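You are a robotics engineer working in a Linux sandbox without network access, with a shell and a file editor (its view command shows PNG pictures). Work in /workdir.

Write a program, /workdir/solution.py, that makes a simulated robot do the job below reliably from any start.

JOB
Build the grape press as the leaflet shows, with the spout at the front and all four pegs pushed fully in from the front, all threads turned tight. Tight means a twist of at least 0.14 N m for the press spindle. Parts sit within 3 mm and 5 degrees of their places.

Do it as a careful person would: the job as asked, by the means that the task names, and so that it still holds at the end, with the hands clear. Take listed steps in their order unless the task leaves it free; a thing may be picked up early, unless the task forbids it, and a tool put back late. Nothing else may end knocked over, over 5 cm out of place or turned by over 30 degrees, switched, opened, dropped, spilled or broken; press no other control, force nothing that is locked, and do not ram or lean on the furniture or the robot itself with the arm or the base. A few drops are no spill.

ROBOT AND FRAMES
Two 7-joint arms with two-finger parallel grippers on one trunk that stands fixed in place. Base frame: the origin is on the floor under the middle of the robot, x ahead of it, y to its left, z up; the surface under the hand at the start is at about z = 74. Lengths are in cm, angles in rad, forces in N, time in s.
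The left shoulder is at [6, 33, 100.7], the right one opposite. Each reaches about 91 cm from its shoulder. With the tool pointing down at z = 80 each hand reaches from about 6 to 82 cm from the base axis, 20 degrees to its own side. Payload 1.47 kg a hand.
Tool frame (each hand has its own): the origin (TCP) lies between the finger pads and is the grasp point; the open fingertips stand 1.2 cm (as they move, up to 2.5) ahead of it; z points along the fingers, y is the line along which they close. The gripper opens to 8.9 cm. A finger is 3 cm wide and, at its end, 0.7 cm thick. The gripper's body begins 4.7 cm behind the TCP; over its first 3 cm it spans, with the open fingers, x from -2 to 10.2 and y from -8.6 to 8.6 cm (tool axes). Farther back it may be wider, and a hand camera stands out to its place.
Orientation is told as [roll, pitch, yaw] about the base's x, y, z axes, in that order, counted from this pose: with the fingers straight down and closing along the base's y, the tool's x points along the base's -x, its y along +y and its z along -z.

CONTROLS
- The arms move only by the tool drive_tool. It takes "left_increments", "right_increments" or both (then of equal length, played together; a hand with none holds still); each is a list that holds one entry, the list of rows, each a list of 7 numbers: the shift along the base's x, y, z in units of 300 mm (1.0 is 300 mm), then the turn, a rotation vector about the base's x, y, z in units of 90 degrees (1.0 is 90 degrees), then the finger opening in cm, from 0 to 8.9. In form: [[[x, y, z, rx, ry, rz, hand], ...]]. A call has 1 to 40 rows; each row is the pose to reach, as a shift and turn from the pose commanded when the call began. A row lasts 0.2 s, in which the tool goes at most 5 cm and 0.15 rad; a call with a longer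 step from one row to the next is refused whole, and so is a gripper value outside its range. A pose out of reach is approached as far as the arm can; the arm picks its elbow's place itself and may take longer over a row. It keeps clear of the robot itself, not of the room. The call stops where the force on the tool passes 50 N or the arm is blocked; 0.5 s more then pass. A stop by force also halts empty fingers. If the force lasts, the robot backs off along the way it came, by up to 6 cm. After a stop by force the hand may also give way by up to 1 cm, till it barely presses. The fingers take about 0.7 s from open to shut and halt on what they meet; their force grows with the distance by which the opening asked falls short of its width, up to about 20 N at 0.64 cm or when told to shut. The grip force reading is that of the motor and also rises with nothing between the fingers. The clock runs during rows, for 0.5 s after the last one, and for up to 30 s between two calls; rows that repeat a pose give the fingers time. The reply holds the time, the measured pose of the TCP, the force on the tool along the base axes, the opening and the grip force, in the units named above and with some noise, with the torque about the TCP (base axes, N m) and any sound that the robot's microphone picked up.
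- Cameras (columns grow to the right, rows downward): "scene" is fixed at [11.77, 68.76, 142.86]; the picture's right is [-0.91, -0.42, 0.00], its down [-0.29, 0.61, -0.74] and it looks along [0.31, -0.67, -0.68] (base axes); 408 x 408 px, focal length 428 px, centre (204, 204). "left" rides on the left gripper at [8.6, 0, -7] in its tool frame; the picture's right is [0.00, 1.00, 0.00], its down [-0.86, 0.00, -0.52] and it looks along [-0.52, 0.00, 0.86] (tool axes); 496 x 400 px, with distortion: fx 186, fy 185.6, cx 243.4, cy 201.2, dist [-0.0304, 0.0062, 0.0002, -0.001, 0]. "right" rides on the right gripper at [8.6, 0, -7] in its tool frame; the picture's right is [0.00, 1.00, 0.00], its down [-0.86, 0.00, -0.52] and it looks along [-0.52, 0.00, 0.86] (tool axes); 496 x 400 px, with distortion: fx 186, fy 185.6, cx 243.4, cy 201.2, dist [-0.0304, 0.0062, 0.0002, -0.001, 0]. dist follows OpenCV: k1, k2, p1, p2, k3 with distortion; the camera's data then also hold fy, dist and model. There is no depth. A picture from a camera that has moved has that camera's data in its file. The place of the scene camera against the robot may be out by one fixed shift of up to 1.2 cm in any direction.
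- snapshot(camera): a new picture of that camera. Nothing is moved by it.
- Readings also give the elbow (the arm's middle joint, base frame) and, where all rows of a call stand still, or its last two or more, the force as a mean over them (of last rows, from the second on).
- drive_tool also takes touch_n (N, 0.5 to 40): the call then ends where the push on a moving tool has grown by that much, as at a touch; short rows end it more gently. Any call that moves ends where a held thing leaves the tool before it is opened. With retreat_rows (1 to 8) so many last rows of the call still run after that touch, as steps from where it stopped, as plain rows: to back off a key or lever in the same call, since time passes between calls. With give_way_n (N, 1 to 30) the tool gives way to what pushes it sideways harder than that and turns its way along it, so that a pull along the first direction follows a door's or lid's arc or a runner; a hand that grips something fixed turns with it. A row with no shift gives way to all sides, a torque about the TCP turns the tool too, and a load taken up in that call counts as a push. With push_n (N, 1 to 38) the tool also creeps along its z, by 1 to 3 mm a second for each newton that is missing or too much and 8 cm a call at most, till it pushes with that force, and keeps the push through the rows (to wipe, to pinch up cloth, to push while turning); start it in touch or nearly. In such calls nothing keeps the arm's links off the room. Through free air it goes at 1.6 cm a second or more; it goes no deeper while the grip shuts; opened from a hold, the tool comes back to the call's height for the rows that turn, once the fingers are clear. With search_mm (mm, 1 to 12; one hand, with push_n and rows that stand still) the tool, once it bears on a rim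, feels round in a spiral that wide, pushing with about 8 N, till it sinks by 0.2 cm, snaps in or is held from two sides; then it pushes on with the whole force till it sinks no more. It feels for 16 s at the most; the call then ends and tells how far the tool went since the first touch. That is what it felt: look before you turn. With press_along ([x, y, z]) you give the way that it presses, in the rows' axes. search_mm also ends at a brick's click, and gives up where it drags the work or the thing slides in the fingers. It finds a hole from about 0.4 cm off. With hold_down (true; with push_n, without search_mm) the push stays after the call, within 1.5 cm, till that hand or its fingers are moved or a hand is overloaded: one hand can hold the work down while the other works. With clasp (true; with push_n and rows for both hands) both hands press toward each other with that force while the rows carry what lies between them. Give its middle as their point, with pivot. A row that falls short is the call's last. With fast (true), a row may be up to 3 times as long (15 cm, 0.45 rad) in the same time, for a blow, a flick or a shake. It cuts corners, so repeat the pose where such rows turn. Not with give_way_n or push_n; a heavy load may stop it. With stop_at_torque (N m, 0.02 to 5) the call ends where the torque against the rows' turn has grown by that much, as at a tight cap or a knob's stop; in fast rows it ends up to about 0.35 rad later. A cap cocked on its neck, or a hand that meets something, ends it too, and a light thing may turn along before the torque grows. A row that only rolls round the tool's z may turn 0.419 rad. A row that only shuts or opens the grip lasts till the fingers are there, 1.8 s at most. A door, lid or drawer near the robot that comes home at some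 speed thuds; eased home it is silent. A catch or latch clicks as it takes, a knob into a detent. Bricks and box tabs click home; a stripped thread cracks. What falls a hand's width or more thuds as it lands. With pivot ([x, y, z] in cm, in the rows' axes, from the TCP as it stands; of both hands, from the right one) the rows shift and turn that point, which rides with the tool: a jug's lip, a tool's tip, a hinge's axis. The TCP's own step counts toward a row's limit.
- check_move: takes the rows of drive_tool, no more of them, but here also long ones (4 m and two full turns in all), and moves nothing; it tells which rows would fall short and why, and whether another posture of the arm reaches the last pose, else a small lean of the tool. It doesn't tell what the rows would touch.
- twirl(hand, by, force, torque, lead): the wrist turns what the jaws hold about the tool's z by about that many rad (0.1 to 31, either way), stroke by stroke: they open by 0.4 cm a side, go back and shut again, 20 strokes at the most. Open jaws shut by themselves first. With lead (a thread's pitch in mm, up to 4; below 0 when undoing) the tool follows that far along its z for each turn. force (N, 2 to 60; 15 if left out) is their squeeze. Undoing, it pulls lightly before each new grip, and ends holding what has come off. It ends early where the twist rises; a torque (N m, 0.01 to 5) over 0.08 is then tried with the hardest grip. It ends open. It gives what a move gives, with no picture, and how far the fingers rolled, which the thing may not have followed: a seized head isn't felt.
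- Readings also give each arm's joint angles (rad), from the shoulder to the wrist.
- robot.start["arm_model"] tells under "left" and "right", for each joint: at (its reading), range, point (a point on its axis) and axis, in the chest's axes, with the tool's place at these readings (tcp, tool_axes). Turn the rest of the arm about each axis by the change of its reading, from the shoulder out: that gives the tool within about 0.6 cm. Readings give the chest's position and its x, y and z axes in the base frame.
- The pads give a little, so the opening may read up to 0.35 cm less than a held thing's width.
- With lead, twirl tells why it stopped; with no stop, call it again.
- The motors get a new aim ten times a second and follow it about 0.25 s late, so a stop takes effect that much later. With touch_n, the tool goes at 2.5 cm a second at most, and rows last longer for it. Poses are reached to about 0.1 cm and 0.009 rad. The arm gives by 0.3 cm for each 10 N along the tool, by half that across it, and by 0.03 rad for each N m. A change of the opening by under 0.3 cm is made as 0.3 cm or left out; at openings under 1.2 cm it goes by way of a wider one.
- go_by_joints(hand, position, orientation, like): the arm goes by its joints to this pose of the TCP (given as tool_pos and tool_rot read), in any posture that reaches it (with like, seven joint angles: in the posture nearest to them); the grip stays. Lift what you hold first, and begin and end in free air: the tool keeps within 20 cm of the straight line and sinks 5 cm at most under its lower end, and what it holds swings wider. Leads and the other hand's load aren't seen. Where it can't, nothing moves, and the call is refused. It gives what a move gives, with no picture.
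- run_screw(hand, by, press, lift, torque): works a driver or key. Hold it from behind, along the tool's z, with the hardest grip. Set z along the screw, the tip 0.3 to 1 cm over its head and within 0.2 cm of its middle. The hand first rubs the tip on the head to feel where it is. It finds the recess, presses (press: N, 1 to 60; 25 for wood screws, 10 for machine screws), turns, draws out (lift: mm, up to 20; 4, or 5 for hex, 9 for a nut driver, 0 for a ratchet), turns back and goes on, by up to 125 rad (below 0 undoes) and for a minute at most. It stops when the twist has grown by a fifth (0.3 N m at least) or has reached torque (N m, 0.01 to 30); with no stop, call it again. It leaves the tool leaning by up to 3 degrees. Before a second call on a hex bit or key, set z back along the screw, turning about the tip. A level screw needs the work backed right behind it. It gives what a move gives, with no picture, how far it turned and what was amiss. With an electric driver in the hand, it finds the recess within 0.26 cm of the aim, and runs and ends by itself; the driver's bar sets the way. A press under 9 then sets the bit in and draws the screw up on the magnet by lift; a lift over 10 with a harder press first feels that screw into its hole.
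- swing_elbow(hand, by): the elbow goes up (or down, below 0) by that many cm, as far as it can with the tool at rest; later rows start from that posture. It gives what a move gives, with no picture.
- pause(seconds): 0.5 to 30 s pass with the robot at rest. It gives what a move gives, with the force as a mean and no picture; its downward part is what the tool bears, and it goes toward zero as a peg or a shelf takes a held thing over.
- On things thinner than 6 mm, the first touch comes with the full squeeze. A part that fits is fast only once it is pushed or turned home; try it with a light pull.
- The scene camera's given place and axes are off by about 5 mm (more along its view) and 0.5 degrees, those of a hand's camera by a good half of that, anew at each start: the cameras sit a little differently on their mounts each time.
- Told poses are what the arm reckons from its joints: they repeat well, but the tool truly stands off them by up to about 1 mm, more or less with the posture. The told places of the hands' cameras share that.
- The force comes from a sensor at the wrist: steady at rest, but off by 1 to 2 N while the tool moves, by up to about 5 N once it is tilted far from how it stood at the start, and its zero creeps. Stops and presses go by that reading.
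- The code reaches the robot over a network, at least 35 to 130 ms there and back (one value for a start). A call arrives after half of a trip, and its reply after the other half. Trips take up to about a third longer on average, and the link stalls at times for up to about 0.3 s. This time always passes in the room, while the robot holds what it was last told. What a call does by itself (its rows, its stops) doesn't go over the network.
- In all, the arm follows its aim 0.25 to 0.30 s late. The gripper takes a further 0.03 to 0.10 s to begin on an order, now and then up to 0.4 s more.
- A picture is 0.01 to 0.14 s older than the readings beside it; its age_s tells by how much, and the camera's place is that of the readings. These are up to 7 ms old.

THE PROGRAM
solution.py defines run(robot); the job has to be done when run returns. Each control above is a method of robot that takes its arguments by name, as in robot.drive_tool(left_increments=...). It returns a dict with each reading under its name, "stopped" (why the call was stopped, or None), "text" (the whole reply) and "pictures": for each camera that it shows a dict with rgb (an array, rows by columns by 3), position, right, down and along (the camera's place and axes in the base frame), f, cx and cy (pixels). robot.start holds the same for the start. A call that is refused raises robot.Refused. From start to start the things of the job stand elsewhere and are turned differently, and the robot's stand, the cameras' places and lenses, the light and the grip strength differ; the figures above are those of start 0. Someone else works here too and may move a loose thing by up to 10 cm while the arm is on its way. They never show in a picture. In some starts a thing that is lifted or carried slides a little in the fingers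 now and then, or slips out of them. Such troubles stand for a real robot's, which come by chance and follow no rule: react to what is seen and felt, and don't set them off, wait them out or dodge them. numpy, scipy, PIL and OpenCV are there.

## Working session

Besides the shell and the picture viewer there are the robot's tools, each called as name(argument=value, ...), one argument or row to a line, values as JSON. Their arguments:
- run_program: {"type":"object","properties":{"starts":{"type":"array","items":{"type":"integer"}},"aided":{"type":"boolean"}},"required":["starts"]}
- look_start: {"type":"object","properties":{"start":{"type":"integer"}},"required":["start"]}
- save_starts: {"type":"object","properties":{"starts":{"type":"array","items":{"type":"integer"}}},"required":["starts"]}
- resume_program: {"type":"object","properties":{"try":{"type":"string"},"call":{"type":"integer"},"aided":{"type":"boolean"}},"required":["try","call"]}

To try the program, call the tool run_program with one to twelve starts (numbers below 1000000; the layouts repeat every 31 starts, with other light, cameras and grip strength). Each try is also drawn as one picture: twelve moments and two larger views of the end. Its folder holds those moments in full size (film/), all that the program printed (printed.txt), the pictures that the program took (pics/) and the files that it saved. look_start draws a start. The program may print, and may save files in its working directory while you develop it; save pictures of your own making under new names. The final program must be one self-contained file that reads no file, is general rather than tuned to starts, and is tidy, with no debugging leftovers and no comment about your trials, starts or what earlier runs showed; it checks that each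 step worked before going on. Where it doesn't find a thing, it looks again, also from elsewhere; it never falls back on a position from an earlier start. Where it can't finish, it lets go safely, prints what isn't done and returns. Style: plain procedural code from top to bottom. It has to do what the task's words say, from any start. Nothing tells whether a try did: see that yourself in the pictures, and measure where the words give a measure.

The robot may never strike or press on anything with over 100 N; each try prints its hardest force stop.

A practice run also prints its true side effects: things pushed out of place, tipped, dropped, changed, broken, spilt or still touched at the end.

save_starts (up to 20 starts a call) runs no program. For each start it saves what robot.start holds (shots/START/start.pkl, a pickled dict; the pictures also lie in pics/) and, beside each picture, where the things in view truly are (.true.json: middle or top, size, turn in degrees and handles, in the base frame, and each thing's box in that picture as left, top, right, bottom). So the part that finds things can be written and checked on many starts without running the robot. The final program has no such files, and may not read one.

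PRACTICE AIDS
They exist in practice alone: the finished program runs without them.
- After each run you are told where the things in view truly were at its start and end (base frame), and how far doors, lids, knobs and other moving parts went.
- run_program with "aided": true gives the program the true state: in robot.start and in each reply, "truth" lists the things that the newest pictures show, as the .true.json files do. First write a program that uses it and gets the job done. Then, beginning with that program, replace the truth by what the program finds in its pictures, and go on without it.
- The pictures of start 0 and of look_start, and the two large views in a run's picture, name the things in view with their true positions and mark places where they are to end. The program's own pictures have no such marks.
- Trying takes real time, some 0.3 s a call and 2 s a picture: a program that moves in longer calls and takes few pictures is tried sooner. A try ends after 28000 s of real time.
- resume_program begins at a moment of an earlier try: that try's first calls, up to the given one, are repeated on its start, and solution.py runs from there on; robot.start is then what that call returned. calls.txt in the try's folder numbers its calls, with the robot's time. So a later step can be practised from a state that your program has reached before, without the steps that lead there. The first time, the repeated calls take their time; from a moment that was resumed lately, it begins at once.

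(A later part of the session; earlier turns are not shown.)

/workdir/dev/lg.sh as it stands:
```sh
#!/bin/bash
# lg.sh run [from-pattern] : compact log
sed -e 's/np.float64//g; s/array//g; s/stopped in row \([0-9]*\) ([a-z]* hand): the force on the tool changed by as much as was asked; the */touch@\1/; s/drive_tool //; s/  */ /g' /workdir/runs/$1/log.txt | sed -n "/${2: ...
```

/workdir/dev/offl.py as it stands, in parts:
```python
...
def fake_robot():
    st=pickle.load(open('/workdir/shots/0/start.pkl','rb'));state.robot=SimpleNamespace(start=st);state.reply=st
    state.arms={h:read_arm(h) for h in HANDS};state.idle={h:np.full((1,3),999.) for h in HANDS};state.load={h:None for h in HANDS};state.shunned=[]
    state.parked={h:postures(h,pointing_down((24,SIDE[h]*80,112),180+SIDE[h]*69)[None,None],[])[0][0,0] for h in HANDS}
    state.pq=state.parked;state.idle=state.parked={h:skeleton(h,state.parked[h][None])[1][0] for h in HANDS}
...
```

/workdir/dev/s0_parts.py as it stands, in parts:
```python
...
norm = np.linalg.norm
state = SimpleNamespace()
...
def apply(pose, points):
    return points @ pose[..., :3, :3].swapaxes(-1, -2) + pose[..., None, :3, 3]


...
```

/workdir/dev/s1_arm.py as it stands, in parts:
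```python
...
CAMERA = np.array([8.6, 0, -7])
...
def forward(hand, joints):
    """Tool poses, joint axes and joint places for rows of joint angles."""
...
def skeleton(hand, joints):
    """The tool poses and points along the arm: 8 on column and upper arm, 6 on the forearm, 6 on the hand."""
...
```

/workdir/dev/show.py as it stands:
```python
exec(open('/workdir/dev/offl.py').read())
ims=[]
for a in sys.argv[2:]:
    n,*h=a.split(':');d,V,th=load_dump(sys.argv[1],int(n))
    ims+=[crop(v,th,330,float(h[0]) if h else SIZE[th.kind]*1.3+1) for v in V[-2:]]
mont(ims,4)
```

View /workdir/runs/023_start0/film.png

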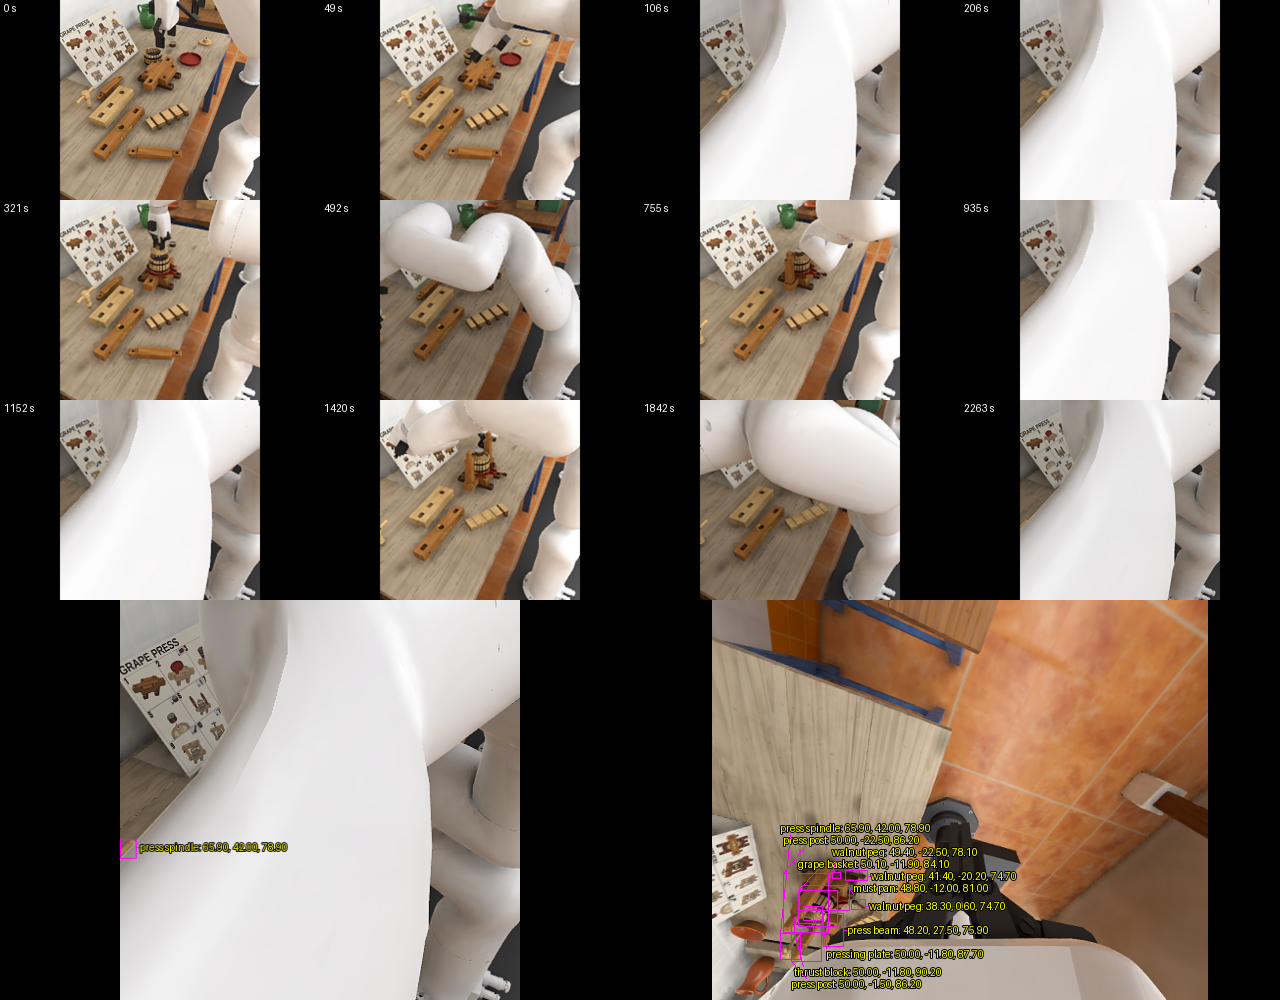

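```bash
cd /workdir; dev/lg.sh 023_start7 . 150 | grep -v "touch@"
```

```text
 110 c90 STOCK#1 20 41s missing [] base[50. -7.]0.60 beam[48. 23.]0.64 post holder[59. 22.]0.80 peg holder[32. 19.]0.72 pan[ 39. -28.]0.70 basket[ 57.
 110 c90 BOXED ['spindle']
 154 c100 fit#2 spindle m0.49 moved [-0.05 -0.05 -0. ] [0. 0. 0.1] err[-0.13 -0.16 -0.07] t84
 161 c104 pick spindle True w 2.07
 176 c113 watch True 11s d50 cos0.3
 176 c115 fit#3 spindle m0.34 moved [ 0.01 -0.06 0.14] [-1. 0.5 0.3] err[-0.04 -0.16 -0.01] t85
 181 c118 insert True off [0. 0.02 0.11] F [-0.2, 0.5, 0.8] w 2.07
 181 c120 fit#4 spindle m0.40 moved [-0.01 -0.02 -0. ] [-0.5 0.2 0.1] err[-0.11 -0.11 -0.06] t84
 185 c124 fit#5 spindle m0.41 moved [ 0.26 -0.15 -0. ] [-0. 0. 0.5] err[-0.04 -0.15 -0.07] t84
 185 c124 seated True [0.3 1. ]
 185 c124 PLAN pan 1s ('pan', ([ 39., -28., 75.]), 'left', (1.8), 'tilt9 dir17 cam[ 0.3 -1. 0. ]', 'tilt9 dir180 cam[ 0. 1. -0.]', '')
 205 c138 fit#6 pan m0.62 moved [-0.17 0.01 0. ] [ 0. -0. -0.4] err[-0.23 -0.11 -0. ] t0
 212 c142 pick pan True w 0.48
 228 c152 REFUSED go_by_joints it found no way there; nothing moved
 228 c153 REFUSED go_by_joints it found no way there; nothing moved
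 230 c155 REFUSED go_by_joints it found no way there; nothing moved
 231 c157 REFUSED go_by_joints it found no way there; nothing moved
 231 c158 REFUSED go_by_joints it found no way there; nothing moved
 235 c159 HOP OFF [ 0.52 0.82 0.11 0.8 1.41 -0.88 1.24] [ 0.32 1.32 2.33 0.61 -0.27 -1.2 0.49]
 235 c160 REFUSED go_by_joints it found no way there; nothing moved
 235 c161 ~ {} None ['right hand out of reach, approached as far as the arm can: row 2 (row 2: the arm would meet the other arm; short by 0.7 cm and 0
 237 c161 HOP OFF [ 0.69 0.87 0. 0.73 1.6 -1.01 1.32] [ 0.52 1.44 2.87 0.68 -0.8 -1.22 0.4 ]
 237 c161 HOP OFF [ 0.69 0.87 0. 0.73 1.6 -1.01 1.32] [ 0.52 1.44 2.87 0.68 -0.8 -1.22 0.4 ]
 237 c161 HOP OFF [ 0.69 0.87 0. 0.73 1.6 -1.01 1.32] [ 0.52 1.44 2.87 0.68 -0.8 -1.22 0.4 ]
 237 c161 TRAVEL FAILED right [ 1.28 0.8 0.01 1.78 2. -1.34 2.58]
 256 c172 ~ go_by_joints {'hand': 'right'} stopped (left hand): the arm was blocked (forearm on the other arm); the commanded pose is [] F [[-2.4, -5.
 257 c172 HOP OFF [ 1.38 0.11 -0.01 2.02 1.86 -1.18 -2.68] [ 1.27 0.02 0.08 2.04 1.75 -1.39 -2.83]
 257 c172 TRAVEL FAILED right [ 1.61 0.29 0.01 2.67 1.69 -1.15 -1.77]
 272 c180 REFUSED go_by_joints it found no way there; nothing moved
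 273 c182 REFUSED go_by_joints it found no way there; nothing moved
 273 c183 REFUSED go_by_joints it found no way there; nothing moved
 273 c184 ~ {} None ['right hand out of reach, approached as far as the arm can: row 4 (row 4: the arm would meet the other arm; short by 0.3 cm and 0
 275 c185 REFUSED go_by_joints it found no way there; nothing moved
 275 c186 ~ {} None ['right hand out of reach, approached as far as the arm can: row 1 (row 1: the arm would meet the other arm; short by 2.5 cm and 0
 276 c186 TRAVEL FAILED right [ 1.36 -0.36 -0. 2.86 -1.46 1.1 -0.71]
 276 c186 TRAVEL FAILED right [ 1.61 0.29 0.01 2.67 1.69 -1.15 1.37]
 303 c198 watch True 121s d27 cos1.0
 303 c200 fit#7 pan m0.54 moved [ 0.13 -0.1 -0.4 ] [-1. -1.6 -0.1] err[ 0.04 -0.12 0.09] t1
 310 c203 insert True off [ 0.02 -0.05 0.18] F [0.3, -0.1, -1.9] w 0.44
 310 c205 fit#8 pan m0.53 moved [0.04 0.04 0.12] [ 0.3 0.4 -0.3] err[ 0.07 -0.1 0.03] t2
 314 c209 fit#9 pan m0.55 moved [-0.01 0.06 0.03] [ 0.2 0.2 -0.1] err[ 0.01 -0.04 0.03] t0
 314 c209 seated True [0.07 0.26]
 314 c209 PLAN basket 2s ('basket', ([ 57., -30., 78.]), 'right', (0.1), 'tilt0 dir89 cam[ 0. -1. -0.]', 'tilt0 dir-156 cam[ 0.5 -0.9 -0. ]', '')
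 335 c222 fit#10 basket m0.54 moved [-0.13 -0.01 0. ] [0. 0. 0.] err[-0.21 -0.1 0.05] t0
 342 c226 pick basket True w 1.08
 362 c237 REFUSED go_by_joints it found no way there; nothing moved
 363 c239 REFUSED go_by_joints it found no way there; nothing moved
 364 c241 REFUSED go_by_joints it found no way there; nothing moved
 364 c242 ~ {} None ["left hand out of reach, approached as far as the arm can: row 2 (row 2: the arm would meet the robot's body; short by 2.2 cm and
 366 c242 TRAVEL FAILED left [ 1.43 0.03 -0. 2.38 -1.36 1.16 0.76]
 366 c243 REFUSED go_by_joints it found no way there; nothing moved
 366 c244 REFUSED go_by_joints it found no way there; nothing moved
 366 c245 REFUSED go_by_joints it found no way there; nothing moved
 366 c246 ~ {} None ["left hand out of reach, approached as far as the arm can: row 1 (row 1: the arm would meet the robot's body; short by 2.5 cm and
 368 c246 HOP OFF [ 1.88 0.09 0.04 1.05 -1.13 2.05 0.13] [ 1.56 -0.11 0.19 1.51 -1. 1.79 0.29]
 368 c246 TRAVEL FAILED left [ 1.43 0.03 0. 2.38 -1.36 1.16 -0.81]
 368 c247 REFUSED go_by_joints it found no way there; nothing moved
 368 c248 REFUSED go_by_joints it found no way there; nothing moved
 368 c249 REFUSED go_by_joints it found no way there; nothing moved
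 368 c250 ~ {} None ["left hand out of reach, approached as far as the arm can: row 1 (row 1: the arm would meet the robot's body; short by 2.5 cm and
 370 c250 HOP OFF [ 1.88 0.09 0.04 1.05 -1.13 2.05 0.13] [ 1.56 -0.11 0.19 1.51 -1. 1.79 0.29]
 370 c250 TRAVEL FAILED left [ 1.43 0.03 -0. 2.38 -1.36 1.16 -2.38]
 370 c251 REFUSED go_by_joints it found no way there; nothing moved
 370 c252 REFUSED go_by_joints it found no way there; nothing moved
 370 c253 REFUSED go_by_joints it found no way there; nothing moved
 370 c254 ~ {} None ["left hand out of reach, approached as far as the arm can: row 1 (row 1: the arm would meet the robot's body; short by 1.0 cm and
 371 c254 TRAVEL FAILED left [ 0.91 -0.48 0.01 2.83 -2.27 0.47 0.93]
 371 c255 REFUSED go_by_joints it found no way there; nothing moved
 371 c256 REFUSED go_by_joints it found no way there; nothing moved
 371 c257 REFUSED go_by_joints it found no way there; nothing moved
 371 c258 ~ {} None ["left hand out of reach, approached as far as the arm can: row 1 (row 1: the arm would meet the robot's body; short by 2.5 cm and
 373 c258 HOP OFF [ 1.88 0.09 0.04 1.05 -1.13 2.05 0.13] [ 1.56 -0.11 0.19 1.51 -1. 1.79 0.29]
 373 c258 TRAVEL FAILED left [ 1.43 0.03 0. 2.38 -1.36 1.16 2.33]
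 384 c265 watch True 52s d29 cos0.5
 384 c267 fit#11 basket m0.45 moved [-0.05 -0.06 -0.01] [-0.3 -0.5 0. ] err[-0.01 -0.16 0.11] t1
 390 c270 insert True off [ 0.05 -0. 0.03] F [-0.2, 0.5, -2.4] w 1.08
 390 c272 fit#12 basket m0.41 moved [-0. -0.02 0.04] [ 0.1 -0.1 0.1] err[-0.04 -0.15 0.04] t0
 394 c276 fit#13 basket m0.51 moved [-0.04 0. 0.04] [0.4 0.2 0. ] err[-0.12 -0.1 0.09] t0
 394 c276 seated True [0.06 0.41]
 394 c276 PLAN plate 1s ('plate', ([ 45., -48., 76.]), 'right', (0.6), 'tilt0 dir-17 cam[-0.3 -1. 0. ]', 'tilt0 dir-156 cam[ 0.5 -0.9 -0. ]', '')
 413 c288 fit#14 plate m0.65 moved [-0.05 0.04 -0. ] [ 0. -0. 0.] err[-0.17 -0.03 -0. ] t0
 420 c292 pick plate True w 3.15
 432 c298 watch True 9s d29 cos0.9
 432 c300 fit#15 plate m0.35 moved [-0.2 0.11 0.1 ] [-0.1 -0. -0. ] err[-0.11 -0.04 0. ] t0
 440 c303 insert True off [ 0.05 -0.01 0.05] F [0.0, 0.4, 0.1] w 3.15
 440 c305 fit#16 plate m0.45 moved [ 0.01 -0.09 -0.03] [-0.1 -0. 0. ] err[-0.15 -0.09 0.02] t0
 444 c309 fit#17 plate m0.70 moved [ 0.03 -0.08 -0.01] [0.1 0.1 0. ] err[-0.19 -0.08 -0.01] t0
 444 c309 seated True [0.08 0.1 ]
 444 c309 PLAN block 1s ('block', ([ 61., -19., 75.]), 'right', (0.4), 'tilt0 dir-42 cam[ 0.4 -0.9 0. ]', 'tilt0 dir-156 cam[ 0.7 -0.7 -0. ]', '')
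 455 c317 fit#18 block m0.56 moved [-0.1 0.01 -0. ] [0. 0. 0.] err[-0.18 -0.11 -0.03] t0
 462 c321 pick block True w 4.23
 473 c327 watch True 10s d29 cos0.8
 473 c329 fit#19 block m0.34 moved [-0.01 -0.04 0.04] [ 0.2 0.2 -0. ] err[ 0.01 -0.02 -0.01] t0
 478 c332 insert True off [0.01 0.03 0.07] F [-0.1, 0.0, 0.2] w 4.21
 478 c334 fit#20 block m0.52 moved [-0.22 0.12 -0.25] [ 2.7 3. -0. ] err[-0.3 0.06 -0.2 ] t1
 482 c338 fit#21 block m0.51 moved [-0.05 -0.05 -0.02] [0.2 0.2 0. ] err[-0.13 -0.12 -0.06] t0
 482 c338 seated True [0.07 0.29]
 482 c338 PLAN post 7s ('post', ([35., -6., 76.]), 'left', (2.0), 'tilt30 dir77 cam[-0.2 -0.8 -0.5]', 'tilt60 dir-0 cam[ 0.5 -0. 0.9]', '')
 506 c349 fit#22 post m0.42 moved [-0.01 -0.05 -0. ] [ 0. -0. -0.6] err[-0.13 -0.15 -0. ] t90
 512 c353 pick post True w 3.61
 531 c364 watch True 10s d29 cos1.0
 531 c366 fit#23 post m0.27 moved [-0.16 -0.01 -0.1 ] [ 0. 0. -0.] err[-0.08 0. 0.05] t0
 540 c369 insert True off [0.04 0.04 0.09] F [-2.8, 1.6, 3.1] w 3.61
 540 c371 fit#24 post m0.27 moved [-0.06 -0.03 -0.08] [0. 0.2 0. ] err[-0.1 -0.1 0.02] t0
 544 c375 fit#25 post m0.44 moved [ 0.02 -0.11 0. ] [ 0.1 0.1 -0. ] err[-0.08 -0.11 0. ] t0
 544 c375 seated True [0.11 0.15]
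 544 c375 PLAN post 2s ('post', ([35., 38., 76.]), 'left', (2.1), 'tilt30 dir-145 cam[ 0.7 0.5 -0.5]', 'tilt60 dir-0 cam[ 0.5 -0. 0.9]', '')
 564 c386 fit#26 post m0.42 moved [ 0.02 -0.09 -0. ] [ 0. -0. -0.6] err[-0.11 -0.19 -0. ] t90
 570 c390 pick post True w 3.61
 586 c400 watch True 8s d29 cos0.9
 586 c402 fit#27 post m0.27 moved [-0.07 0.02 0.15] [-0. 1.1 -0. ] err[-0.05 -0.02 -0.03] t0
 599 c409 insert True off [-0.24 0.04 0.2 ] F [-2.0, 3.5, 3.1] w 3.61
 599 c411 fit#28 post m0.27 moved [-0.21 0. -0.13] [-1.8 -2.1 -0.1] err[-0.31 0.05 -0.02] t2
 603 c415 fit#29 post m0.46 moved [-0.02 -0.12 0. ] [0.2 0.3 0.4] err[-0.08 -0.12 0. ] t0
 603 c415 seated True [0.12 0.61]
 603 c415 PLAN peg 11s ('peg', ([31., 12., 77.]), 'right', (1.7), 'tilt31 dir-2 cam[-0.9 0. -0.5]', 'tilt41 dir-41 cam[-0.9 -0.2 -0.4]', '')
 635 c430 fit#30 peg m0.43 moved [-0.06 0.16 -0.16] [0. 0.3 0.2] err[-0.13 0.1 -0.1 ] t90
 642 c434 pick peg True w 1.77
 658 c443 watch True 15s d30 cos0.8
 658 c445 fit#31 peg m0.36 moved [ 0.29 -0.47 -0.22] [-0.9 4.9 -8.5] err[ 0.13 -0.46 -0.22] t89
 679 c461 insert False off [-3.8 0.23 -0.08] F [-0.7, -0.5, -0.3] w 1.77
 680 c464 fit#32 peg m0.24 moved [-0.03 -0.05 0.07] [-0.1 -0.6 -0.5] err[ 0.13 -0.53 -0.18] t95
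 700 c480 insert False off [-3.83 0.18 -0. ] F [-0.7, -0.5, -0.4] w 1.77
 702 c483 fit#33 peg m0.36 moved [-0.26 0.47 0.26] [ 2.7 -4.4 8. ] err[-0.05 -0.09 -0.06] t95
 709 c486 insert True off [0. 0.06 0.03] F [-0.9, -0.3, -0.4] w 1.77
 709 c488 fit#34 peg m0.27 moved [-0. -0. -0.04] [0. 0.1 0. ] err[-0.05 -0.05 0.01] t91
 713 c492 fit#35 peg m0.29 moved [-0.1 0.02 -0.09] [ 0. -0.3 -0.1] err[-0.15 -0.03 0.02] t93
 713 c492 seated True [0.14 0.47]
 743 c507 watch True 6s d22 cos0.8
 743 c508 fit#36 peg m0.43 moved [ 0.3 -0. 0. ] [-0. 0. -0.] err[ 0.04 -0.1 0.1 ] t90
 759 c518 watch True 7s d22 cos0.8
 759 c519 fit#37 peg m0.46 moved [ 0.25 0. -0.01] [ 0. 0. -0.1] err[-0.01 -0.1 0.09] t90
 775 c529 watch True 7s d22 cos0.8
 775 c530 fit#38 peg m0.44 moved [ 0.23 -0. -0. ] [-0. 0. -0.] err[-0.03 0. 0.1 ] t90
 775 c530 home True
 775 c530 PLAN peg 10s ('peg', ([31., 17., 77.]), 'right', (2.3), 'tilt30 dir87 cam[ 1. -0. 0.]', 'tilt45 dir90 cam[ 1. -0. -0.]', '')
 791 c535 fit#39 peg m0.53 moved [-0.04 0.05 -0.04] [-0. -0.2 0.4] err[-0.15 -0. 0.04] t90
 798 c539 pick peg True w 1.79
 829 c556 watch True 18s d29 cos1.0
 829 c558 fit#40 peg m0.33 moved [ 0. 0.06 -0.18] [-0. 1.1 0. ] err[ 0.06 -0.13 0.04] t88
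 836 c561 insert True off [ 0.05 -0.08 0.03] F [-0.1, -1.0, -0.5] w 1.77
 836 c563 fit#41 peg m0.31 moved [-0.06 -0.03 0. ] [-0. 0.1 -0.1] err[-0.01 -0.19 0.03] t89
 840 c567 fit#42 peg m0.52 moved [-0.23 0.17 -0.18] [-1. -3.9 -1.4] err[-0.25 -0.12 -0.06] t93
 840 c567 seated True [0.3 3.97]
 872 c584 watch True 10s d22 cos0.7
 872 c585 fit#43 peg m0.38 moved [ 0.1 -0.01 -0. ] [-0. -0. 0.] err[-0.2 -0.1 0.09] t90
 872 c585 home True
 872 c585 PLAN beam 3s ('beam', ([48., 23., 76.]), 'right', (0.3), 'tilt0 dir-6 cam[ 0. 1. -0.]', 'tilt0 dir-156 cam[ 0. 1. -0.]', '')
 897 c600 fit#44 beam m0.70 moved [ 0.07 0.01 -0. ] [ 0. 0. -0.2] err[ 0.01 -0.14 0. ] t0
 904 c604 pick beam True w 4.81
 924 c616 REFUSED go_by_joints it found no way there; nothing moved
 926 c618 REFUSED go_by_joints it found no way there; nothing moved
 927 c620 REFUSED go_by_joints it found no way there; nothing moved
 927 c621 ~ {} None ["left hand out of reach, approached as far as the arm can: row 1 (row 1: the arm would meet the robot's body; short by 1.3 cm and
 928 c621 TRAVEL FAILED left [ 1.45 -0.19 0. 2.3 -1.24 1.26 -1.12]
 928 c621 TRAVEL FAILED left [ 1.45 -0.19 -0. 2.3 -1.24 1.26 -2.69]
 946 c629 watch True 62s d38 cos0.9
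 946 c631 fit#45 beam m0.50 moved [-0.02 0.07 0.26] [-0. 0. 0.2] err[-0. -0.16 0.05] t0
 955 c634 insert True off [0.08 0.04 0.02] F [0.2, -0.2, -2.0] w 4.81
 955 c636 fit#46 beam m0.57 moved [ 0.01 -0.02 -0. ] [-0.1 -0. -0. ] err[ 0.01 -0.1 0.01] t0
 960 c640 fit#47 beam m0.61 moved [ 0.06 0.04 -0. ] [-0.1 0.2 0. ] err[-0.03 -0.07 -0. ] t0
 960 c640 seated True [0.07 0.17]
 960 c640 PLAN peg 6s ('peg', ([31., 26., 77.]), 'right', (1.6), 'tilt1 dir-4 cam[ 1. -0. 0.]', 'tilt15 dir-91 cam[ 1. -0. -0.]', '')
 989 c655 fit#48 peg m0.53 moved [ 0.2 -0.08 0.11] [0. 0.3 0.5] err[ 0.15 -0.14 0.14] t90
 996 c659 pick peg True w 1.77
1004 c663 watch True 8s d38 cos0.9
1004 c665 fit#49 peg m0.36 moved [-0.04 -0.15 -0.31] [-0. 1.2 -0.9] err[ 0.02 -0.16 -0.06] t89
1012 c668 insert True off [-0.06 0.04 -0.01] F [-0.8, 0.0, 0.0] w 1.77
1012 c670 fit#50 peg m0.41 moved [-0.85 -0.09 -0.08] [-0.4 -7.2 1.3] err[-0.81 -0.22 -0.09] t91
1015 c673 fit#51 peg m0.43 moved [-0.29 -0.17 -0.61] [-2. 5.1 -0.9] err[-1.06 -0.34 -0.8 ] t90
1026 c679 insert True off [-0.02 -0.09 -0.36] F [-0.6, 0.4, -2.3] w 1.77
1026 c681 fit#52 peg m0.40 moved [2.31 0.31 0.01] [-0.8 0.5 2.1] err[ 1.18 -0.05 -0.66] t87
1026 c682 ~ {} stopped in row 6 (right hand): the held thing left the tool; the commanded pose is now the ['stopped in row 6 (right hand): the held th
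1028 c684 fit#53 peg m0.20 moved [ 0.14 -0.05 -0.13] [-0.1 0.5 -0.2] err[-2.85 0.2 0.19] t94
1036 c687 insert False off [-0.04 -0.01 0.05] F [-1.7, 0.0, 2.4] w 0.0
1036 c687 PUT DOWN False 0.0
1036 c687 FORGET peg [44. 4. 94.]
1143 c766 STOCK#54 19 11s missing ['peg'] post holder[59. 22.]0.80 peg holder[32. 19.]0.72 leaflet[83. -3.]0.65 spindle[60. 48.]0.41 peg[31. 21.]0.47
1264 c846 STOCK#55 20 12s missing ['peg'] post holder[59. 22.]0.80 peg holder[32. 19.]0.72 leaflet[83. -3.]0.65 spindle[60. 48.]0.41 peg[31. 21.]0.47
1264 c846 PLAN peg 3s ('peg', ([31., 21., 77.]), 'right', (1.6), 'tilt1 dir-0 cam[ 1. -0. 0.]', 'tilt15 dir-91 cam[ 1. -0. -0.]', '')
1288 c853 fit#56 peg m0.49 moved [0.18 0.02 0.13] [ 0. 0.3 -0.1] err[ 0.12 -0.1 0.14] t90
1294 c857 pick peg True w 1.77
1303 c861 watch True 12s d38 cos0.9
1303 c863 fit#57 peg m0.37 moved [ 0.01 -0.09 -0.16] [-0. 0.6 -0.6] err[-0.01 -0.16 -0.04] t89
1326 c879 insert False off [-3.78 -0.28 0.12] F [0.0, -0.8, -3.4] w 1.77
1328 c882 fit#58 peg m0.36 moved [-0.86 -0.28 -0.69] [-0.8 -0.4 -0.2] err[-0.81 -0.2 -0.1 ] t77
1346 c893 insert True off [-0.44 0.18 0.32] F [-8.4, -0.5, -0.7] w 1.77
1346 c895 fit#59 peg m0.23 moved [-0.35 0.01 0.33] [-0.7 0.6 -1.1] err[0.06 0.22 1.81] t29
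1346 c896 ~ {} None ['heard: thud, thud'] F [[-0.6, -0.4, -0.2]]
1350 c899 FORGET peg [46. 4. 95.]
1350 c899 fit#60 peg m0.18 moved [-2.14 -0.25 -1.21] [ 0.5 -1. -10.6] err[-5.38 -0.23 -0.5 ] t90
1350 c899 FORGET peg [44. 3. 94.]
1350 c899 seated False [ 3.02 11.62]
1465 c981 STOCK#61 20 13s missing ['peg'] post holder[59. 22.]0.80 peg holder[32. 18.]0.72 leaflet[83. -3.]0.65 spindle[60. 48.]0.41 peg[37. 15.]0.47
1465 c981 PLAN peg 3s ('peg', ([37., 15., 75.]), 'right', (1.5), 'tilt3 dir-61 cam[-0.5 0.9 -0.1]', 'tilt0 dir-160 cam[ 1. -0. -0.]', '')
1490 c987 fit#62 peg m0.39 moved [ 0.1 0.05 -0. ] [0. 0. 0.3] err[ 0.03 -0.21 0.12] t85
1496 c991 pick peg True w 1.77
1510 c998 watch True 10s d29 cos1.0
1510 c1000 fit#63 peg m0.37 moved [ 0.15 -0.07 -0.14] [-0. 0.5 -0.6] err[-0. -0.07 -0.05] t88
1514 c1002 insert False off [-4.58 0.04 -0.08] F [-1.7, -0.8, -0.2] w 1.77
1515 c1005 fit#64 peg m0.32 moved [ 0.03 -0.07 -0.01] [-0.1 0. -0.6] err[-0.04 -0.08 -0.13] t89
1518 c1007 insert False off [-4.53 -0.07 0.02] F [-1.9, -1.0, -0.2] w 1.77
1519 c1010 fit#65 peg m0.44 moved [-0.46 -0.04 -1.22] [ 1.9 20.3 -0. ] err[-0.35 -0.16 -1.36] t90
1533 c1016 watch True 8s d38 cos0.9
1533 c1018 fit#66 peg m0.37 moved [ 0.04 -0.09 -0.33] [ 0.1 1.3 -0.3] err[ 0.19 -0.63 -1.58] t109
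1540 c1021 insert True off [-0.27 0.06 0.11] F [-1.8, -1.2, 1.8] w 1.77
1540 c1023 fit#67 peg m0.42 moved [-0.2 0.55 1.68] [ 0.2 -18.9 5.7] err[ 0.03 -0.15 0.01] t112
1543 c1026 fit#68 peg m0.37 moved [0.02 0.02 0.02] [-0.1 -0.1 0.3] err[-0.02 -0.12 0.04] t111
1543 c1026 PUT DOWN True 1.77
1558 c1030 FORGET peg [41. 4. 96.]
1666 c1111 STOCK#69 19 13s missing ['peg'] post holder[59. 22.]0.80 peg holder[32. 18.]0.72 leaflet[83. -2.]0.65 spindle[60. 48.]0.41 peg[42. 4.]0.52
1666 c1111 PLAN peg 2s ('peg', ([42., 4., 75.]), 'right', (1.2), 'tilt3 dir-173 cam[-1. -0.1 0.1]', 'tilt0 dir-160 cam[-1. 0. 0.]', '')
1686 c1117 fit#70 peg m0.40 moved [-0.11 0.01 -0. ] [-0. 0. -0.] err[-0.24 -0.13 0.12] t85
1693 c1121 pick peg True w 1.77
1702 c1126 watch True 8s d29 cos1.0
1702 c1128 fit#71 peg m0.46 moved [ 0.15 0.02 -0.05] [0. 0.2 0.2] err[-0.06 0.03 -0.05] t88
1705 c1130 insert False off [-4.7 0.01 -0. ] F [-1.9, -0.8, 0.2] w 1.77
1706 c1133 fit#72 peg m0.47 moved [ 0.13 0.02 -0. ] [0. 0.1 0. ] err[ 0.06 0.01 -0.02] t89
1709 c1135 insert False off [-4.52 0.02 -0. ] F [-1.7, -0.8, 0.1] w 1.77
1710 c1138 fit#73 peg m0.50 moved [ 1.27 -0.08 -1.87] [ 0.6 7.9 -1.2] err[ 1.35 -0.06 -1.98] t91
1718 c1141 insert True off [-0.03 0.05 0.06] F [-0.6, -0.7, 0.0] w 1.77
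1718 c1143 fit#74 peg m0.36 moved [ 2.57 0.34 -1.68] [ 1.4 -2.9 4. ] err[ 0.02 0.3 -1.52] t90
1721 c1146 fit#75 peg m0.33 moved [0.33 0.8 0.81] [ 4.8 -10.3 3.6] err[ 4.51 1.12 -2.69] t99
1730 c1149 insert True off [ 0.02 -0.01 0.01] F [-0.5, -0.7, 0.1] w 1.77
1730 c1151 fit#76 peg m0.28 moved [ 0.14 -0.02 0.25] [-0.1 -1.1 -0.1] err[-2.35 -0.13 0.36] t90
1730 c1152 ~ {} None ['heard: thud'] F [[-0.5, -0.6, 0.2]]
1734 c1155 fit#77 peg m0.20 moved [ 0.04 -0.08 0.06] [-0. 0.1 0.1] err[-2.32 -0.21 0.42] t90
1734 c1155 FORGET peg [47. 3. 95.]
1734 c1155 seated False [0.4 0.94]
1844 c1239 STOCK#78 20 13s missing ['peg'] post holder[59. 22.]0.80 peg holder[32. 18.]0.72 leaflet[83. -3.]0.65 spindle[60. 48.]0.41 peg[37. 0.]0.54
1844 c1239 PLAN peg 1s None
1863 c1242 END real 2192
```

```bash
cd /workdir && python3 dev/show.py 023_start0 29:7 37:7 49:7 54:7 77:7 52:7
```

```text
(no output)
```

View /workdir/tmp/a.png

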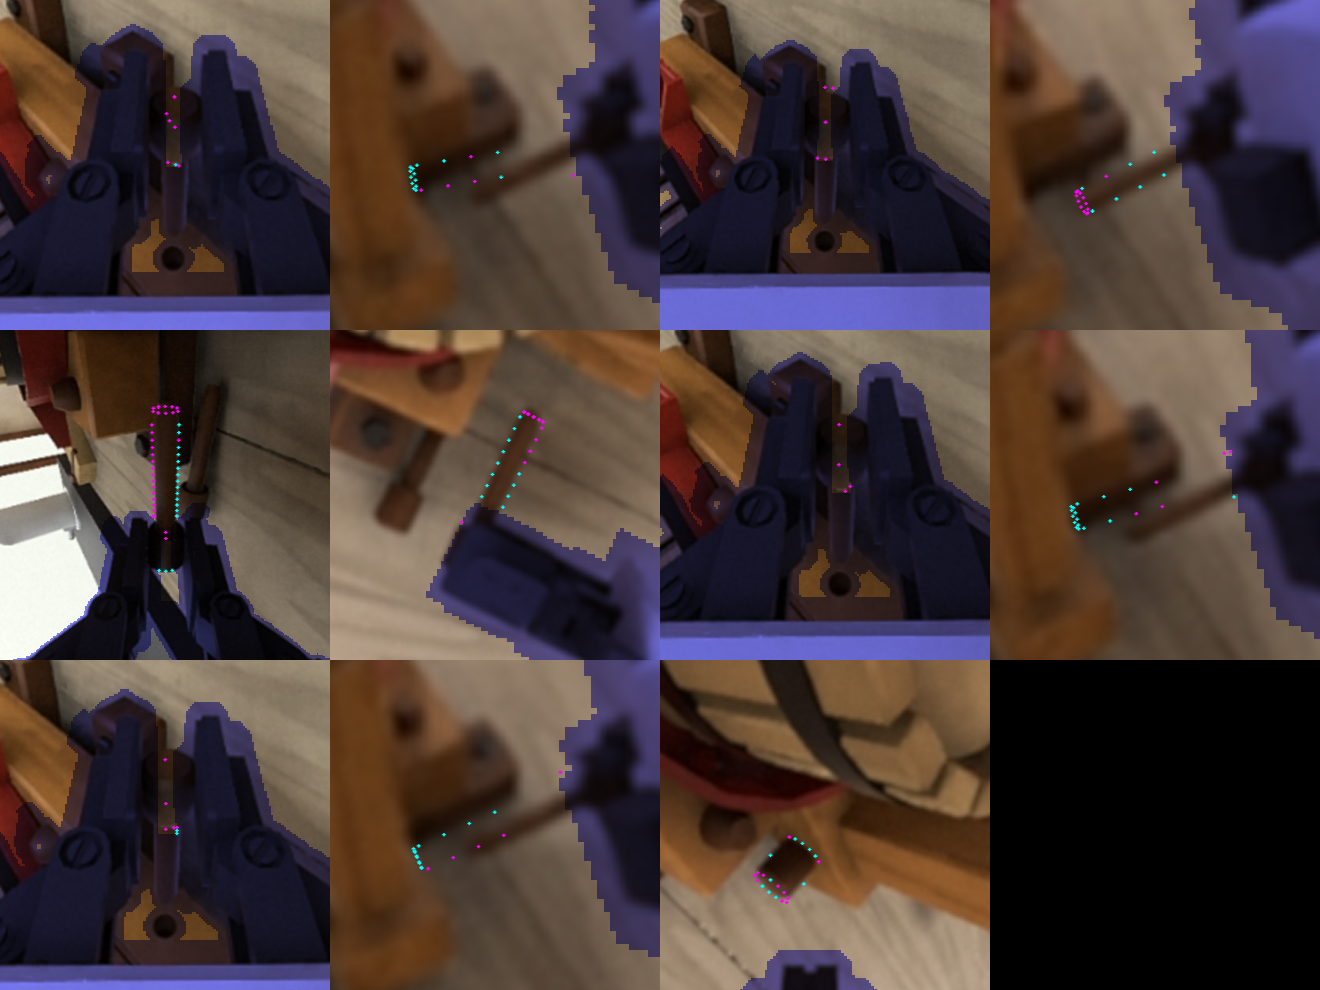

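```bash
cd /workdir
cat > tmp/t.py <<'E'
exec(open('/workdir/dev/offl.py').read())
fake_robot()
print(state.arms['left'].low,state.arms['left'].high)
def segd(p,a,b):
    t=np.clip((p-a)@(b-a)/((b-a)@(b-a)),0,1);return norm(p-a-t*(b-a))
for q in ([1.52,-0.11,0.21,1.51,-1.02,1.76,0.27],[1.56,-0.11,0.19,1.51,-1.,1.79,0.29],[1.87,0.09,0.04,1.05,-1.14,2.02,0.11]):
    q=np.array([q]);T,ax,pl=forward('left',q);c=apply(T[0],CAMERA)[0]
    print(T[0,:3,3],'cam',c,'fore',segd(c,pl[0,3],pl[0,5]),'pl',pl[0].round(0).tolist())
    _,pts=skeleton('left',q);print(pts[0,8:].round(0).tolist())
E
python3 tmp/t.py; grep -n "robot's body" runs/023_start0/log.txt | head -2; sed -n 148,158p runs/023_start0/calls.txt | cut -c1-330
```

```text
[-3.05 -2.02 -3.05 -0.05 -3.05 -1.66 -3.05] [3.05 2.06 3.05 3.16 3.05 3.11 3.05]
[ 20.7   -9.41 131.52] cam [ 15.92 -17.28 137.69] fore 23.884926458615357 pl [[6.0, 33.0, 101.0], [6.0, 33.0, 101.0], [6.0, 36.0, 130.0], [5.0, 31.0, 130.0], [-0.0, -1.0, 144.0], [-0.0, -1.0, 144.0], [8.0, -9.0, 139.0]]
[[4.0, 26.0, 133.0], [3.0, 20.0, 135.0], [2.0, 15.0, 137.0], [1.0, 10.0, 139.0], [0.0, 4.0, 142.0], [-0.0, -1.0, 144.0], [-1.0, -9.0, 144.0], [4.0, -9.0, 141.0], [10.0, -9.0, 138.0], [15.0, -9.0, 135.0], [20.0, -9.0, 132.0], [14.0, -15.0, 138.0]]
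[ 19.83  -8.99 130.89] cam [ 15.31 -16.93 137.16] fore 23.86977087538409 pl [[6.0, 33.0, 101.0], [6.0, 33.0, 101.0], [6.0, 36.0, 130.0], [5.0, 31.0, 130.0], [-1.0, -1.0, 144.0], [-1.0, -1.0, 144.0], [7.0, -9.0, 139.0]]
[[4.0, 26.0, 133.0], [3.0, 20.0, 135.0], [2.0, 15.0, 137.0], [1.0, 10.0, 139.0], [0.0, 5.0, 142.0], [-1.0, -1.0, 144.0], [-1.0, -8.0, 144.0], [4.0, -9.0, 141.0], [9.0, -9.0, 138.0], [14.0, -9.0, 135.0], [19.0, -9.0, 131.0], [13.0, -14.0, 137.0]]
[ 15.82  -9.34 139.39] cam [ 11.02 -17.13 145.65] fore 23.967588447112835 pl [[6.0, 33.0, 101.0], [6.0, 33.0, 101.0], [5.0, 30.0, 130.0], [3.0, 26.0, 129.0], [-6.0, -1.0, 151.0], [-6.0, -1.0, 151.0], [3.0, -9.0, 147.0]]
[[2.0, 21.0, 133.0], [0.0, 17.0, 137.0], [-1.0, 12.0, 140.0], [-3.0, 8.0, 144.0], [-4.0, 4.0, 147.0], [-6.0, -1.0, 151.0], [-5.0, -8.0, 153.0], [-0.0, -8.0, 149.0], [5.0, -9.0, 146.0], [10.0, -9.0, 143.0], [15.0, -9.0, 140.0], [9.0, -15.0, 146.0]]
19: 243 c157    ~ drive_tool {} None ["left hand out of reach, approached as far as the arm can: row 2 (row 2: the arm would meet the robot's body; short by 1.7 cm and 0.035 rad)"] F [[0.0, 0.2, 0.8]]
24: 244 c161    ~ drive_tool {} None ["left hand out of reach, approached as far as the arm can: row 1 (row 1: the arm would meet the robot's body; short by 2.5 cm and 0.0 rad)"] F [[0.1, 0.1, 0.9]]
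148 235.5 s go_by_joints
149 237.0 s go_by_joints
150 238.4 s go_by_joints
151 240.7 s go_by_joints
152 241.9 s go_by_joints
153 243.0 s go_by_joints
154 244.1 s drive_tool
155 246.1 s drive_tool
156 251.1 s drive_tool
157 254.2 s drive_tool
158 255.9 s drive_tool
```

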